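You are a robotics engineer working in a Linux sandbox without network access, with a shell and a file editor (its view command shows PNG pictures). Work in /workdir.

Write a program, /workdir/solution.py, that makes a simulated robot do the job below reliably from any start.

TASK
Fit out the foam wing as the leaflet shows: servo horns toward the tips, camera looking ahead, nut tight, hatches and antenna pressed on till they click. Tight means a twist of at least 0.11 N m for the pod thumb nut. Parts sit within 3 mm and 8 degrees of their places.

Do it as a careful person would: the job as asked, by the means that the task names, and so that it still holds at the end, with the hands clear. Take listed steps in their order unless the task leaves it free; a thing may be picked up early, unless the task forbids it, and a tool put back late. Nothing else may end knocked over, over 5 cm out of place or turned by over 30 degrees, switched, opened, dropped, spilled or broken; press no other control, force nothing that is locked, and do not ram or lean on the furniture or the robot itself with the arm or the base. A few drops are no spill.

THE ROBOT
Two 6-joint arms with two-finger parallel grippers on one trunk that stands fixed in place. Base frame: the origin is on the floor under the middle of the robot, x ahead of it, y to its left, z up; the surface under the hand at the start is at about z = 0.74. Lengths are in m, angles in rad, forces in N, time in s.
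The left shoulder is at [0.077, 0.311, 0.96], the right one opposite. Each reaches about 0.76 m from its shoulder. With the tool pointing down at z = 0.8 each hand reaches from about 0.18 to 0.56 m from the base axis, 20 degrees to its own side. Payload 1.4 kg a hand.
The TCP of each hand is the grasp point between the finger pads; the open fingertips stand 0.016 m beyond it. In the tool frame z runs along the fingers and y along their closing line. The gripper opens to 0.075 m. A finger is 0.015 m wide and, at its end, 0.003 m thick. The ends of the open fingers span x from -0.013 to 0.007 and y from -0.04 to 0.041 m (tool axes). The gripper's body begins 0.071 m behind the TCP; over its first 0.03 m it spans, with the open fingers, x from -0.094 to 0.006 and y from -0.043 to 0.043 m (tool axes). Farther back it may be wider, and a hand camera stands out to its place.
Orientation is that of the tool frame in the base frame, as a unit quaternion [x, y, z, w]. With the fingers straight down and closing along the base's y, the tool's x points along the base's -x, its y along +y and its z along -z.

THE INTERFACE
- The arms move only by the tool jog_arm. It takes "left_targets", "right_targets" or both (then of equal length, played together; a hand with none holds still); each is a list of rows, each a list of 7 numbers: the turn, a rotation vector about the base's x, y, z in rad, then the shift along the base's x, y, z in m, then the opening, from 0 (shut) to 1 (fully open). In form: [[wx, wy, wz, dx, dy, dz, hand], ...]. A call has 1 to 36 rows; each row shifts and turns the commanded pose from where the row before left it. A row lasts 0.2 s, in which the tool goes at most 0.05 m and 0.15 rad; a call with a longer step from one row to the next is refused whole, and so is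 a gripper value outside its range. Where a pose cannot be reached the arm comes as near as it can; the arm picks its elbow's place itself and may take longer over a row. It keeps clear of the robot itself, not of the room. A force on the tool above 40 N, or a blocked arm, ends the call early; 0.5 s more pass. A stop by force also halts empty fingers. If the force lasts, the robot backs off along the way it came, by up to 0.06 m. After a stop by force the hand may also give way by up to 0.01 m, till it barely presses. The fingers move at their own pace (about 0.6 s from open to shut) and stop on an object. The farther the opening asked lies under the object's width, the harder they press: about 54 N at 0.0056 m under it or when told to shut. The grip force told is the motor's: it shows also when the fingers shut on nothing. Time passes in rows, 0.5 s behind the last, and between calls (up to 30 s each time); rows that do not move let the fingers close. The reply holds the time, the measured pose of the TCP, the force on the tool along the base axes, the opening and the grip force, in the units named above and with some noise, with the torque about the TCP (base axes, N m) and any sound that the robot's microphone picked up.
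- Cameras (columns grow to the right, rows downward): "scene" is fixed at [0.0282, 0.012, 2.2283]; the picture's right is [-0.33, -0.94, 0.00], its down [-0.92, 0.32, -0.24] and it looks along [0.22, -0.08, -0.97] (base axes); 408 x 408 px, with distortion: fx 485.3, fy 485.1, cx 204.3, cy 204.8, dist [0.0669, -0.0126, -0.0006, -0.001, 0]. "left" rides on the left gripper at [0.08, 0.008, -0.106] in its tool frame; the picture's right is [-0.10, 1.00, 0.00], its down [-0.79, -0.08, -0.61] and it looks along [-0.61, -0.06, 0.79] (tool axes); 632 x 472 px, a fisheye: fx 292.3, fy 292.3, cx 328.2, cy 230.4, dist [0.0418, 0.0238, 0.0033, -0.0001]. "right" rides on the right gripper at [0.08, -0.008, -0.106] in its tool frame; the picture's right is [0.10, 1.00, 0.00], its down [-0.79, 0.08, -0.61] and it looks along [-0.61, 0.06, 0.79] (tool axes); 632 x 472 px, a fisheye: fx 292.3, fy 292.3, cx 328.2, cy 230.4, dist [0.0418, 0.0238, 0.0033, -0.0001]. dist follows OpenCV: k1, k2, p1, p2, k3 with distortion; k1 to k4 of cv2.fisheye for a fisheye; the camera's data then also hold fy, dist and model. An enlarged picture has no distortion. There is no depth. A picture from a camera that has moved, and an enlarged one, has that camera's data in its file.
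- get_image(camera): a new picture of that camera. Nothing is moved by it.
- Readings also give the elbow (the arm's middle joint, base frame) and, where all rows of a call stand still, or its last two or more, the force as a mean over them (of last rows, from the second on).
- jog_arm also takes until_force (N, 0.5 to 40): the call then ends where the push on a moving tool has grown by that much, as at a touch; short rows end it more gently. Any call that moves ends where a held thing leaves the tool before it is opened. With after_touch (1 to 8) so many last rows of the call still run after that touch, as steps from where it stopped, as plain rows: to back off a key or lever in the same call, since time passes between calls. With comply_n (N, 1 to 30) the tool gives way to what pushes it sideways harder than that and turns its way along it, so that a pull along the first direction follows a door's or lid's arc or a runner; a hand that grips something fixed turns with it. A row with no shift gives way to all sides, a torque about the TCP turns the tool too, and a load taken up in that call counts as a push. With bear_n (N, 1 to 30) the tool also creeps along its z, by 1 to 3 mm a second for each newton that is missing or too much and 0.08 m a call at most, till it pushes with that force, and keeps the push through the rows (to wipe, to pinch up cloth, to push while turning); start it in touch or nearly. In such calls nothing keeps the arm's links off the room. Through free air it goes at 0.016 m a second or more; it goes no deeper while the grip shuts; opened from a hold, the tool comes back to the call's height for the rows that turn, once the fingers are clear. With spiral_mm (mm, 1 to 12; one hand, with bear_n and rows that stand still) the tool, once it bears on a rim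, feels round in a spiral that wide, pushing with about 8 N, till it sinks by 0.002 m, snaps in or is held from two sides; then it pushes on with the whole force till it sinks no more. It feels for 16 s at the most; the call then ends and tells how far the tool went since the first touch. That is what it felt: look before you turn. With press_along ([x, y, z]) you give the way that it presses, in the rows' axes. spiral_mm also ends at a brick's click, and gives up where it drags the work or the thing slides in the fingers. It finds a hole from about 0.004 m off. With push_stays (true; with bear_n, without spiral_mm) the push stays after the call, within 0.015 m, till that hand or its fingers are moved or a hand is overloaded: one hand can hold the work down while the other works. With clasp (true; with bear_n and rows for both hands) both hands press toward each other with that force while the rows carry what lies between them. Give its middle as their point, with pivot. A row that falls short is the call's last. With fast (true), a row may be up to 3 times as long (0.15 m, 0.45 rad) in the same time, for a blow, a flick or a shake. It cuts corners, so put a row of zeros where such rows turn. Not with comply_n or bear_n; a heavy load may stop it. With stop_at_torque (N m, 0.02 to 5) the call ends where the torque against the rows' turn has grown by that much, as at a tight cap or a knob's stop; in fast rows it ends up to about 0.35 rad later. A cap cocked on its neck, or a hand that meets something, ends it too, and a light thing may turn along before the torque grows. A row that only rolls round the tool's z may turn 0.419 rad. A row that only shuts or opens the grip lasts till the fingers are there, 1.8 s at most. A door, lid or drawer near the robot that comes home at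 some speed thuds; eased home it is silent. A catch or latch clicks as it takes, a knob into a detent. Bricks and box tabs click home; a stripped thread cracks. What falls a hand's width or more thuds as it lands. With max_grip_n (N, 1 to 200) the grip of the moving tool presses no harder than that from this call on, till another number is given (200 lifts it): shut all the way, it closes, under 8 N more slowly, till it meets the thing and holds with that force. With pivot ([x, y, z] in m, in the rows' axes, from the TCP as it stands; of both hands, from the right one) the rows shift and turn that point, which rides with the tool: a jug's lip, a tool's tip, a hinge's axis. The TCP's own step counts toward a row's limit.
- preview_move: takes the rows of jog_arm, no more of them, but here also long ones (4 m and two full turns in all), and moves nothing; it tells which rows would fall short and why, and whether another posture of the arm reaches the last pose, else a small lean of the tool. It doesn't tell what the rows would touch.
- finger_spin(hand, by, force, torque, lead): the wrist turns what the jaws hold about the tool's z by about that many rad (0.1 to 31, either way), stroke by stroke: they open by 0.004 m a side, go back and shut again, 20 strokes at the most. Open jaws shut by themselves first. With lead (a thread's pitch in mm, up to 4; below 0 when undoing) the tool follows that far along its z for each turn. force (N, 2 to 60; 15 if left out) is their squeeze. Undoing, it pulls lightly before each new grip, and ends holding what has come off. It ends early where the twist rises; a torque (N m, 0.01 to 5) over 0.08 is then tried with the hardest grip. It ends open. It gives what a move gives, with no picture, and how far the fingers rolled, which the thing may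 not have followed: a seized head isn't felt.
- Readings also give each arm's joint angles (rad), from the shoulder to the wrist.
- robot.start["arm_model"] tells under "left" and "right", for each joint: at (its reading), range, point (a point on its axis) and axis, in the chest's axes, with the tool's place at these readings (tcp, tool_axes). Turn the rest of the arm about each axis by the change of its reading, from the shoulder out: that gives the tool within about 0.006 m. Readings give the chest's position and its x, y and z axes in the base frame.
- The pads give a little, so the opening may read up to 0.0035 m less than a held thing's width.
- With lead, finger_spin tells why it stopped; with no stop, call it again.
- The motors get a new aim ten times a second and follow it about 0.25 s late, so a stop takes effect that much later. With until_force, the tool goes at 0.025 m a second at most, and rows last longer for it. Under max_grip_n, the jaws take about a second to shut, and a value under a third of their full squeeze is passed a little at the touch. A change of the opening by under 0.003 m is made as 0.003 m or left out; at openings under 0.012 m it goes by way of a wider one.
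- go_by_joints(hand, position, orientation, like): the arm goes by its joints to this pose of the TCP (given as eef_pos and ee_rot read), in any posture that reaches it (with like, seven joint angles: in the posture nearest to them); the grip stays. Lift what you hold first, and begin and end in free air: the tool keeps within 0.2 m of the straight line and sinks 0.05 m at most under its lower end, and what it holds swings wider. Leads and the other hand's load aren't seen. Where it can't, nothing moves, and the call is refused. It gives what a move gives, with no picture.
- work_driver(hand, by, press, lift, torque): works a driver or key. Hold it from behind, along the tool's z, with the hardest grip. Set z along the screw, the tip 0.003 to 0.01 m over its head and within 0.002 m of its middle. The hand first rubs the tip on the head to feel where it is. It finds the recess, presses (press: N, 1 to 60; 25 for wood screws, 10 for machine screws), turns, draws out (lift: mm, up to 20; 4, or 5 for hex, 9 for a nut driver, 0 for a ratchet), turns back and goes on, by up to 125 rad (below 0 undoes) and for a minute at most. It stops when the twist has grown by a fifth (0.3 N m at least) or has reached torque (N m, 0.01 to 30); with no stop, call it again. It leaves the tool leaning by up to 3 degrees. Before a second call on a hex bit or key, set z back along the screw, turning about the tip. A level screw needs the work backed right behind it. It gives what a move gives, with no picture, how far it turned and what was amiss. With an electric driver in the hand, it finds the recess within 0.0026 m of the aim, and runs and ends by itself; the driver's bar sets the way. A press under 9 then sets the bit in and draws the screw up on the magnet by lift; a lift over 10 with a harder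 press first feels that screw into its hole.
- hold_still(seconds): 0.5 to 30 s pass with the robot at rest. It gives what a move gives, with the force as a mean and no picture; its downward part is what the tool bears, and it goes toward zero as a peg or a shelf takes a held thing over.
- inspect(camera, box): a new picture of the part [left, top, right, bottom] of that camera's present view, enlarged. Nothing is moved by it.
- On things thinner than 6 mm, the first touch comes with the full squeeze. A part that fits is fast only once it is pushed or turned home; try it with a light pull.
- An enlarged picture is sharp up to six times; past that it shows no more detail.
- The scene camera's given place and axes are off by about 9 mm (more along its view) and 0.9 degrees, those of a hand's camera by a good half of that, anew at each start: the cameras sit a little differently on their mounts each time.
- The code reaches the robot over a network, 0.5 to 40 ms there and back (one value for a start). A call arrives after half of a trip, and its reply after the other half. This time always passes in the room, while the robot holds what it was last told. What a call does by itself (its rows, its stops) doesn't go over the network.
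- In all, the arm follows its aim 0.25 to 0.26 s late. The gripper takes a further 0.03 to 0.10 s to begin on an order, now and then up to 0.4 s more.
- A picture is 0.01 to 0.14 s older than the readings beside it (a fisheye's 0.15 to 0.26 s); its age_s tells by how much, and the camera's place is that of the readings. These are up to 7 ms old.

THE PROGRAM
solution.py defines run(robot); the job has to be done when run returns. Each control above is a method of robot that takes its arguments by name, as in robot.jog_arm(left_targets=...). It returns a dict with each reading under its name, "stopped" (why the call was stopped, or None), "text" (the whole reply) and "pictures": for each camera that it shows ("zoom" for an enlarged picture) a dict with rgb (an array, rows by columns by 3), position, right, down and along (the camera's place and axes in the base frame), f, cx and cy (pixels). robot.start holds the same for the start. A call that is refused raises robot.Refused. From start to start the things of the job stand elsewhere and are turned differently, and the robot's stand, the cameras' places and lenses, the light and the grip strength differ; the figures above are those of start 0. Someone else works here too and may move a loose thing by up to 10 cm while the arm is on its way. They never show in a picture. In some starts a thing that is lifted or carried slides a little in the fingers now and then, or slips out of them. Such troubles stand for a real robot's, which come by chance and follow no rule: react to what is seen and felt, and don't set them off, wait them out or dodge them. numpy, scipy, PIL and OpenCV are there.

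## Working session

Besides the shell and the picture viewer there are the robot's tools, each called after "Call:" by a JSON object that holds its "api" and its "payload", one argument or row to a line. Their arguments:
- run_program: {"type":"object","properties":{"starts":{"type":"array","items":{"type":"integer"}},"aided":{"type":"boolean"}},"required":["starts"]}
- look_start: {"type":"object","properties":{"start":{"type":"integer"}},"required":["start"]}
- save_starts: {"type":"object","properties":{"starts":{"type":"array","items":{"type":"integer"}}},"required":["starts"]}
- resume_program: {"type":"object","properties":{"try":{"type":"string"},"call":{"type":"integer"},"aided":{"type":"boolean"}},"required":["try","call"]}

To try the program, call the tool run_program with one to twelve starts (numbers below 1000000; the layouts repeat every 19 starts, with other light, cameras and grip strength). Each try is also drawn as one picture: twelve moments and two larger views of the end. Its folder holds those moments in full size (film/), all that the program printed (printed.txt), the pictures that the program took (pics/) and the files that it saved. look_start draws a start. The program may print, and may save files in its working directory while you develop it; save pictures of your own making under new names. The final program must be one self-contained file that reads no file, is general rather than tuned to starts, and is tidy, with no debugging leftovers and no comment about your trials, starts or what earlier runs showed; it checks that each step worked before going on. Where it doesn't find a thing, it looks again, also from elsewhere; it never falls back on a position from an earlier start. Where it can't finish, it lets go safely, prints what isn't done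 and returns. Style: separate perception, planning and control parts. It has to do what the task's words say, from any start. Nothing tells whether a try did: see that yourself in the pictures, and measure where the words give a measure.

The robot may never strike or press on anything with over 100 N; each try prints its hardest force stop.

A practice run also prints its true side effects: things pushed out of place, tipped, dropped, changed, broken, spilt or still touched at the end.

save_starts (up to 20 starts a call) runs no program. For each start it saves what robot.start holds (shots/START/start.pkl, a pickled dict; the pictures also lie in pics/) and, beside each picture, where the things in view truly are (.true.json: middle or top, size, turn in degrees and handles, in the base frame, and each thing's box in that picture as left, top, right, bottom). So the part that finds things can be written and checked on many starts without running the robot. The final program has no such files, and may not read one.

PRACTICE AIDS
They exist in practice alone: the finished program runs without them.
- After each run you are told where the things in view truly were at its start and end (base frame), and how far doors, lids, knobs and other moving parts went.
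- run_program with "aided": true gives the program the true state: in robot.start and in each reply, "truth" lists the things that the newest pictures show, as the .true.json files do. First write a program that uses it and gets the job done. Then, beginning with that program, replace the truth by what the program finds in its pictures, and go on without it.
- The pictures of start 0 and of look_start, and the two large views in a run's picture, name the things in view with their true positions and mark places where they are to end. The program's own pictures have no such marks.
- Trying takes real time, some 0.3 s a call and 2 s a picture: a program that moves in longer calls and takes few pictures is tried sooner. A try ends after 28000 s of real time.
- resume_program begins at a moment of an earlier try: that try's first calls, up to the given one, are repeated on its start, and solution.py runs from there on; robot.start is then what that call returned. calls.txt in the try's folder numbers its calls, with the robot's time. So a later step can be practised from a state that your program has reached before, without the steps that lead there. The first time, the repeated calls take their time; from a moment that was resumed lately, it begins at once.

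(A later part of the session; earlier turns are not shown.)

```bash
cd /workdir; cat src/i_plan.py | tail -n +331
```

```text
                    costs[hopeful] += np.where(room > 5, (16 - room) ** 2 / 50, np.inf)
                if costs[index := costs.argmin()] + 0.5 < best.cost:
                    cost, offer = self.offer(target.hand, apply(held, kind.centre), tools[index], opening)
                    hold = Hold(target.hand, offer @ held, symmetry, family.tools[index], family.width, opening, np.eye(4), 0)
                    best = cheapest([best, Carry(costs[index] + cost, hold, target.rate(number)[1][index], target.seat)])
        return best if best.take else Carry()

    def offer(self, taker, centre, tool, opening):
        """The (cost, pose) of a tool that holds a part out to the taker.  The part's centre and the taker's
        tool are given in its frame."""
        giver, offers, obstacles = other_hand(taker), shift(*MEETING) @ OFFERS @ shift(*-centre), self.obstacles()
        kinematics, ways = self.calibration.kinematics, np.array([np.eye(4), STAND_OFF])
        offers = offers[kinematics[taker].margin(kinematics[taker].angles(offers @ tool)) > 0.15]
        margin = np.minimum(self.calibration.margin(giver, offers[:, None] @ ways), self.calibration.margin(taker, (offers @ tool)[:, None] @ ways))
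        costs = 20 * np.maximum(0.5 - margin.min(1), 0) ** 2 + self.misgivings(taker, offers @ tool)
        for number in np.argsort(costs)[:12]:
            offer = offers[number]
            links = obstacles.plus(arm_obstacles(kinematics[giver], offer, 0)[2:])
            if margin[number].min() > 0.15 and min(obstacles.room_for_arm(kinematics[giver], offer @ ways, 40, 20).min(),
                                                   links.room_for_arm(kinematics[taker], offer @ tool @ ways, opening, 20).min()) >= 20:
                return costs[number], offer
        return np.inf, np.eye(4)

    def still_fits(self, part, hold):
        """A planned hold, moved to where the part has now been seen; None if the fingers have no room there."""
        frame = self.scene.where(part)
        frame = frame @ nearest_symmetry(part.kind, frame, hold.frame)
        moved = replace(hold, frame=frame)
        sweep = raised(moved.tool, RAISES, way_out(moved.tool))
        room = self.obstacles(part).room_for_arm(self.calibration.kinematics[hold.hand], sweep, hold.opening, 4).min()
        distance, angle = gap(frame, hold.frame)
        reached = self.calibration.margin(hold.hand, moved.tool) > LEAST_MARGIN / 2
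        return moved if distance < 15 and angle < 12 * DEG and reached and room > hold.least_room - 0.8 else None

    def leaving(self, part, width, frame, obstacles, seat=None):
        """The (cost, hold) with which a part, as it is now held, can be left in a pose."""
        family = Grasps(inv(part.frame)[None], np.zeros(1), width)
        costs, holds = Site(self, part.bearer, part.kind, [family], frame, obstacles, False, seat, -0.5).rate(0)
        return costs[0], holds[0]

    def corner_for(self, hold, seat, corner):
        """The corner of a seat to dip into: the given one, unless the arm cannot lean that way."""
        def margin(corner):
            step = np.r_[2 * corner, seat.rim - hold.short, way_in(seat, corner)[0]]
            tool = leaned(hold.frame[:3, 3], self.scene.wing, step) @ hold.tool
            return min(self.calibration.margin(hold.hand, tool), 0.1)

        return max(corner * np.array([(1, 1), (-1, -1), (1, -1), (-1, 1)]), key=margin)

    def widest(self, part, hold):
        """How wide the fingers can open to leave a part."""
        sweep, kinematics = raised(hold.tool, RAISES, way_out(hold.tool)), self.calibration.kinematics[hold.hand]
        openings = np.minimum(hold.opening + np.array([18, 10, 4, 0]), FULL_OPENING)
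        rooms = [self.obstacles(part).room_for_arm(kinematics, sweep, opening, 4).min() for opening in openings]
        return next(opening for opening, room in zip(openings, rooms) if room > min(2.5, rooms[-1] - 0.3))

    def free_sockets(self):
        return [seat for seat in SEATS if seat.kind == "fin" and self.scene.occupant(seat) is None]

    def socket_for(self, part, width):
        """A free socket in which a fin, which does not stand by itself, can be left as it is now held; or None."""
        costs = [(self.leaving(part, width, self.scene.wing @ seat.frame, self.obstacles(), seat)[0], seat)
                 for seat in self.free_sockets() if part.name == "fin"]
        return min((pair for pair in costs if pair[0] < 7), key=lambda pair: pair[0], default=(0, None))[1]

    def put_aside(self, part, width):
        """A hold with which a part, as it is now held, can be set down somewhere; or None."""
        obstacles = self.obstacles()
        stops = self.table_stops(part, obstacles, 3) + ([] if part.taken_from is None else [(part.taken_from, 0.6)])
        for spot, angle in itertools.product(self.free_spots(part, obstacles, 3), range(0, 360, 45)):
            frame = turn(Z, angle * DEG) @ DOWNWARD @ part.frame        # on a corner, to fall over as it will
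            lowest = min(apply(frame, part.kind.shape.corners)[:, 2].min(), -TIP)
            stops.append((shift(*(spot - apply(frame, part.kind.centre))[:2], spot[2] - lowest) @ frame, 3))
        choices = [self.leaving(part, width, frame, obstacles) + (extra,) for frame, extra in stops]
        return min(choices, key=lambda choice: choice[0] + 3 * choice[2], default=(0, None))[1]

    def table_stops(self, part, obstacles, count):
        """Poses in which a part can be set down, each with a cost."""
        kind = part.kind
        stops = [(kind.resting(down, angle * DEG, *spot), 0 if down[2] < -0.99 else 0.5, spot[2])
                 for spot in self.free_spots(part, obstacles, count) for down in kind.rests[part.name == "fin":]
                 for angle in np.arange(0, 360 / (kind.turns if abs(down[2]) > 0.99 else 1), 22.5)]
        return [(frame, cost) for frame, cost, floor in stops
                if obstacles.room(apply(frame, kind.shape.skin) * (1, 1, 0) + (floor + 6) * Z, 0, 5) > 4.9]

    def free_spots(self, part, obstacles, count):
        """Free places between the trays where both arms reach well, and places in the trays.  What
        could roll off the table is kept in a tray."""
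        corners = np.vstack([apply(frame, TRAY.corners) for _, frame in self.scene.trays()])
        hull = ConvexHull(corners[:, :2]).equations
        spots = table_grid(TABLE + 0.0, 15).reshape(-1, 3)
        spots = spots[(spots[:, :2] @ hull[:, :2].T + hull[:, 2]).max(1) < 8]
        bases = [kinematics.base for kinematics in self.calibration.kinematics.values()]
        reach = np.max([np.linalg.norm(spots - base, axis=1) for base in bases], 0)
        areas = [] if part.kind.topples else [(spots[np.argsort(reach + 3 * np.maximum(270 - spots[:, 0], 0))], count)]
        for _, frame in self.scene.trays():
            spots = apply(frame, np.array(list(itertools.product(range(-105, 106, 15), range(-45, 46, 15), [TRAY_FLOOR]))))
            reach = np.min([np.linalg.norm(spots - base, axis=1) for base in bases], 0)
            areas.append((spots[np.argsort(np.abs(reach - 420) + 0.5 * np.abs(spots[:, 1] - frame[1, 3]))], 3 if part.kind.topples else 1))
        radius = min(np.linalg.norm((part.kind.shape.corners - part.kind.spot)[:, :2], axis=1).max(), 30) + 12
        rings, chosen = np.vstack([circle(0, 0, 5.5, share * radius, 16) for share in (0.3, 0.65, 1)]), []
        for spots, count in areas:
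            limit = len(chosen) + count
            for spot in spots[obstacles.room(spots[:, None] + rings, 0, 5) > 4.9]:
                if len(chosen) < limit and all(np.linalg.norm(spot - other) > 55 for other in chosen):
                    chosen.append(spot)
        return chosen

    def by_way_of_stop(self, part, seat, sources, targets, limit):
        """A carry to a stop from which further carries lead to the seat.  A fin, which does not stand
        by itself, can stop in the other fin's socket."""
        obstacles = self.obstacles(part)
        stops = [(frame, extra + 3 * (part.name == "fin"), None) for frame, extra in self.table_stops(part, obstacles, 6)]
        stops += [(self.scene.wing @ other.frame, 0, other) for other in self.free_sockets() if part.name == "fin" and other is not seat]
        least = [[np.array([site.least(number) if bound < 6 else np.inf for number, bound in enumerate(site.bound)])
                  for site in ends] for ends in (sources, targets)]
        sites = [self.sites(part, frame, obstacles, False, socket) for frame, _, socket in stops]
        if not sites:
            return Carry()
        reach, extras = np.array([[site.bound for site in pair] for pair in sites]), np.array([stop[1] for stop in stops])
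        into, onward = ((reach + ends).min((1, 2)) for ends in least)
        further = np.full(len(stops), np.inf)       # the least cost from a stop by way of more stops
        for _ in range(2):
            via = (reach + (extras + np.minimum(onward, further))[:, None, None]).min(0) + 2 * self.DETOUR
            further = (reach + via + [family.costs[0] for family in sources[0].families]).min((1, 2))
        bounds, best = into + extras + np.minimum(onward, further), Carry(limit)
        for number in np.argsort(bounds)[:60]:
            if bounds[number] + 0.4 >= best.cost:
                break
            first = cheapest(map(best_carry, sources, sites[number]))
            if first.take:
                again, limit = self.sites(part, stops[number][0], obstacles, True), best.cost - first.cost
                rest = cheapest(best_carry(*ends, limit) for ends in zip(again, targets)).cost
                if further[number] < onward[number]:
                    rest = min(rest, *(site.least_with(costs, limit) for site, costs in zip(again, via)))
                first.cost += extras[number] + rest
                best = cheapest([best, first])
        return Carry(best.cost + self.DETOUR, best.take, best.leave, best.seat) if best.take else Carry()

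    def pose_costs(self, hand, tools, opening, lift, others=()):
        """The costs of some poses of a tool that is to be free from `lift` over them."""
        kinematics = self.calibration.kinematics[hand]
        margin = self.calibration.margin(hand, raised(tools, RAISES[[0, -1]])).min(-1)
        room = self.obstacles().room_for_arm(kinematics, shift(0, 0, lift) @ tools, opening, 7)
        distance = Obstacles(others).room_for_arm(kinematics, shift(0, 0, 30) @ tools, opening, 40)
        costs = 40 * np.maximum(0.3 - margin, 0) ** 2 + (7 - room) / 3 + (40 - distance) / 15
        return np.where((margin > LEAST_MARGIN) & (room > 2) & (distance > 12), costs, np.inf)

    def pointing(self, hand, point, turns):
        """Poses of a tool, for a list of (lean, roll) in degrees, whose shut fingertips lie on a point."""
        place = shift(*point) @ self.facing(hand, point)
        return np.array([place @ turn(Y, -lean * DEG) @ turn(Z, roll * DEG) @ TIP_DOWN for lean, roll in turns])

    def touch(self, point):
        """A hand and a pose of its tool, as upright as can be, whose shut fingertips lie on a point."""
        turns, choices = list(itertools.product((0, 10, 20, 30, 45), range(-90, 91, 30))), []
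        costs = np.array([(tilt / 15) ** 2 + abs(roll) / 150 for tilt, roll in turns])
        for hand in HANDS:
            tools = self.pointing(hand, point, turns)
            choices += zip(costs + self.pose_costs(hand, tools, 0, 9), tools, itertools.repeat(hand))
        cost, tool, hand = min(choices, key=lambda choice: choice[0])
        return (hand, tool) if cost < np.inf else (None, None)

    def nudge(self, part):
        """A hand, a pose of its tool with shut fingertips on a part that cannot be taken where it lies,
        and the shift by which it draws the part to a better place; or None."""
        frame, obstacles = self.scene.where(part), self.obstacles(part)
        skin, shifts = apply(frame, part.kind.shape.skin), []
        for angle, length in itertools.product(np.arange(12) * 30 * DEG, (20, 50, 90, 140)):
            way = length * np.array([math.cos(angle), math.sin(angle), 0])
            rooms = obstacles.room(skin + 3 * Z + np.linspace(0, 1, 8)[:, None, None] * way, 0, 2)
            if rooms[1:].min() >= min(rooms[0], 1):
                sites = self.sites(part, shift(*way) @ frame, obstacles, True)
                shifts.append((min(site.least_with(np.zeros(len(site.families)), 6) for site in sites) + length / 150, way))
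        tops = skin[:, :2] * 0.7 + 0.3 * apply(frame, part.kind.centre)[:2]
        depths = [part.kind.shape.entries(apply(inv(frame), (*top, TABLE + 150)), -frame[2:3, :3]).min() for top in tops]
        tops = np.c_[tops, TABLE + 150 - np.array(depths)][np.isfinite(depths)]
        turns, best = list(itertools.product(range(0, 61, 10), range(-105, 106, 15))), (np.inf, None)
        for cost, way in sorted(shifts, key=lambda pair: pair[0])[:4]:
            point = tops[(tops @ (unit(way) - Z)).argmax()]
            for hand in HANDS:
                tools = self.pointing(hand, point, turns)
                costs = sum(self.pose_costs(hand, shift(*share * way) @ tools, 0, 7) for share in (0, 0.5, 1))
                costs += np.array([tilt / 30 for tilt, _ in turns]) + 3 * cost
                best = min(best, (costs.min(), (hand, tools[costs.argmin()], way)), key=lambda pair: pair[0])
        return best[1]

    def facing(self, hand, point):
        """The turn that takes x to the direction from an arm's base to a point."""
        return turn(Z, math.atan2(*(point - self.calibration.kinematics[hand].base)[1::-1]))

    def rolls(self, hand, tool, way, opening, others):
        """The poses of a tool rolled round the stud, as far as it can go one way; 1 is the way that tightens."""
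        axis, kinematics = self.scene.wing @ shift(STUD_X, 0, 0), self.calibration.kinematics[hand]
        tools = np.array([axis @ turn(Z, -way * angle) @ inv(axis) @ tool for angle in np.arange(45) * ROLL_STEP])
        obstacles = self.obstacles(*[part for part in self.scene.parts if part.name == "nut"])
        room = obstacles.room_for_arm(kinematics, shift(0, 0, 4) @ tools, opening, 4)
        distance = Obstacles(others).room_for_arm(kinematics, shift(0, 0, 15) @ tools, opening, 12)
        free = (self.calibration.margin(hand, tools) > 0.16) & (room > 2) & (distance >= min(distance[0] - 1, 10))
        return tools[:max(np.argmin(np.r_[free, False]), 1)]

    def stroke(self, hand, height, others=()):
        """The poses through which a hand turns the nut, which stands at a height over its seat, in one go."""
        point = apply(self.scene.wing @ NUT_SEAT.frame, (0, 0, max(height, 0.8) + 4.5))
        tools = self.pointing(hand, point, [(15, 0), (24, 0), (33, 0)])
        strokes = [np.array([*self.rolls(hand, tool, -1, 20, others)[:0:-1], *self.rolls(hand, tool, 1, 20, others)]) for tool in tools]
        return max(strokes, key=lambda stroke: min(len(stroke), 30))

    def steadying(self, hand, others):
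        """A pose in which a hand holds the wing by a fin's socket, as clear of some shapes as can be; or None."""
        ways = list(itertools.product((54, 79, 104), range(-45, 46, 15), (0, np.pi)))
        tools = [self.scene.wing @ shift(x, SIDE[hand] * 202, 16) @ turn(Y, lean * DEG) @ turn(Z, flip) @ TIP_DOWN for x, lean, flip in ways]
        costs = self.pose_costs(hand, np.array(tools), SOCKET_OPENING, 2, others)
        costs += [(lean / 45) ** 2 + abs(x - 79) / 50 for x, lean, _ in ways]
        return tools[costs.argmin()] if costs.min() < np.inf else None

    def wing_goal(self):
        """Where the wing is to be slid so that all its seats are in reach; None if they are."""
        wing, base = self.scene.wing, self.calibration.kinematics["right"].base
        farthest = np.clip(base[0] + math.sqrt(max(490 ** 2 - (wing[1, 3] - base[1]) ** 2, 0)) - STUD_X, 345, 400)
        if 312 < wing[0, 3] < farthest and abs(heading(wing)) < 14 * DEG:
            return None
        middle = np.mean([frame[1, 3] for _, frame in self.scene.trays()]) if len(self.scene.trays()) == 2 else wing[1, 3]
        return shift(np.clip(wing[0, 3], 332, max(farthest - 25, 332)), np.clip(wing[1, 3], middle - 12, middle + 12), TABLE)

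    def tray_goal(self, name):
        """Where a tray is to be slid so that its parts are clear of the robot's shelf; None if they are."""
        frame = self.calibration.place(name)
        middles = [apply(part.frame, part.kind.centre) for part in self.scene.parts if part.bearer == name]
        nearest = min((apply(frame, middle)[0] for middle in middles if np.all(np.abs(middle[:2]) < TRAY.high[:2])), default=np.inf)
        return frame @ shift(38, 0, 0) if nearest < 208 else None

    def sliding(self, name, goal):
        """How a hand takes the wing by its fuselage, or a tray by its rim, and slides it to a pose."""
        start = self.calibration.place(name)
        if name == "wing":
            places = [shift(x, 0, 13) for x in ((-93, 88) if goal[0, 3] < start[0, 3] else (88, -93))]
            costs, width, leans = (0, 2.0), FUSELAGE_WIDTH, range(-45, 46, 15)
        else:
            places = [shift(x, y, TRAY_FLOOR + 1.4) for x in range(-120, 121, 30) for y in (-91.5, 91.5)]
            costs, width, leans = [abs(place[0, 3] - 60) / 150 for place in places], 3.0, [0]
        families = [Grasps((place @ turn(Y, lean * DEG) @ turn(Z, flip) @ TIP_DOWN)[None], np.array([cost]), width)
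                    for place, cost in zip(places, costs) for lean in leans for flip in (0, np.pi)]
        before = self.obstacles()
        with self.calibration.supposing(name, goal):
            after = self.obstacles()
        return cheapest(best_carry(*[Site(self, hand, None, families, frame, obstacles, True)
                                     for frame, obstacles in ((start, before), (goal, after))]) for hand in HANDS).take

    def detours(self, hand, start, goal):
        """Lists of joint angles that lead from one pose to another, the most direct first."""
        kinematics = self.calibration.kinematics[hand]

        def angles(tools):
            return np.clip(kinematics.angles(np.array(tools)), *(kinematics.limits + (0.08, -0.08)).T)

        ends = kinematics.angles(np.array([start, goal]))
        lifted = [angles([shift(0, 0, max(TABLE + level - end[2, 3], 0)) @ end for end in (start, goal)]) for level in (110, 160, 220)]
        hubs = np.where([True, False, False, False, False, True], ends, kinematics.angles(shift(*kinematics.base + (340, 0, 0)) @ DOWNWARD))
        choices = [[], *lifted, [lifted[1][0], *hubs, lifted[1][1]], hubs]
        for step in ((0, 90, 0), (0, 0, 70), (-60, 60, 40), (70, 60, 0), (0, 180, 50)):
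            aside = angles([shift(step[0], SIDE[hand] * step[1], step[2]) @ end @ STAND_OFF for end in (start, goal)])
            choices += [aside[:1], aside[1:], aside]
        return [np.array([ends[0], *vias, ends[1]]) for vias in choices]

    def route(self, hand, start, goal, opening, others):
        """Poses that lead a hand and its load from start to goal clear of everything, or None."""
        kinematics, part = self.calibration.kinematics[hand], self.scene.load(hand)
        obstacles, load = self.obstacles().plus(others), part and (part.kind.shape, part.frame)
        best = (-np.inf, None)
        for number, corners in enumerate(self.detours(hand, start, goal)):
            if number > 5 and best[0] > -8:
                break
            angles = np.vstack([corners[:1]] + [np.linspace(a, b, math.ceil(np.abs(b - a).max() / 0.05) + 1)[1:]
                                                for a, b in zip(corners, corners[1:])])
            tools = kinematics.tool(angles)
            room = obstacles.room_for_arm(kinematics, tools, opening, CRUISE_ROOM, load)
            along = np.r_[0, np.cumsum(np.linalg.norm(np.diff(tools[:, :3, 3], axis=0), axis=1))]
            needed = np.minimum(min(room[0], 0.6 * room[0]) + 0.15 * along, 0.6 * room[-1] + 0.15 * (along[-1] - along))
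            spare = (room - np.minimum(needed, CRUISE_ROOM - 1)).min()
            if spare >= 0:
                return np.array([*tools[1:-1], goal])
            if room.min() >= min(room[0], room[-1], 6) and spare > best[0]:
                best = spare, np.array([*tools[1:-1], goal])
        return best[1]

    def viewpoint(self, hand, target, distance, others, used=(), ways=DOWN):
        """A pose from which the hand's camera sees a point, about along one of the given directions and
        unlike the views used so far."""
        kinematics, mount = self.calibration.kinematics[hand], self.calibration.mounts[hand]
        bearing = math.atan2(*(target - kinematics.base)[1::-1])
        tools, costs = [], []
        for swing, pitch, slant in itertools.product(np.arange(-125, 126, 25), (-80, -60, -40, -20, 0, 15), (20, 40)):
            rotation = (turn(Z, bearing + swing * DEG) @ turn(Y, pitch * DEG) @ DOWNWARD)[:3, :3]
            sight = rotation @ (-math.sin(slant * DEG), 0, math.cos(slant * DEG))
            tools.append(pose(target - distance * sight - rotation @ mount[:3, 3], rotation))
            alike = max((math.exp(-(np.linalg.norm(sight - other) / 0.45) ** 2) for other in used), default=0)
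            costs.append(4 * (1 - max(sight @ way for way in ways)) + abs(swing) / 250 + abs(pitch) / 100 + 3 * alike)
        tools, part = np.array(tools), self.scene.load(hand)
        room = self.obstacles().plus(others).room_for_arm(kinematics, tools, FULL_OPENING, CRUISE_ROOM,
                                                          part and (part.kind.shape, part.frame))
        costs = np.where((self.calibration.margin(hand, tools) > 0.1) & (room >= CRUISE_ROOM), costs, np.inf)
        return (costs.min(), tools[costs.argmin()]) if np.isfinite(costs.min()) else (np.inf, None)

    def hemmed_in(self, hand, tool, opening):
        part = self.scene.load(hand)
        load = part and (part.kind.shape, part.frame)
        return self.obstacles().room_for_arm(self.calibration.kinematics[hand], tool, opening, 12, load) < 12

    def parking(self, hand):
        """Where a hand waits, out of the other's way."""
        return shift(*self.calibration.kinematics[hand].base) @ turn(Z, SIDE[hand] * 45 * DEG) @ shift(290, 0, 0) @ DOWNWARD
```

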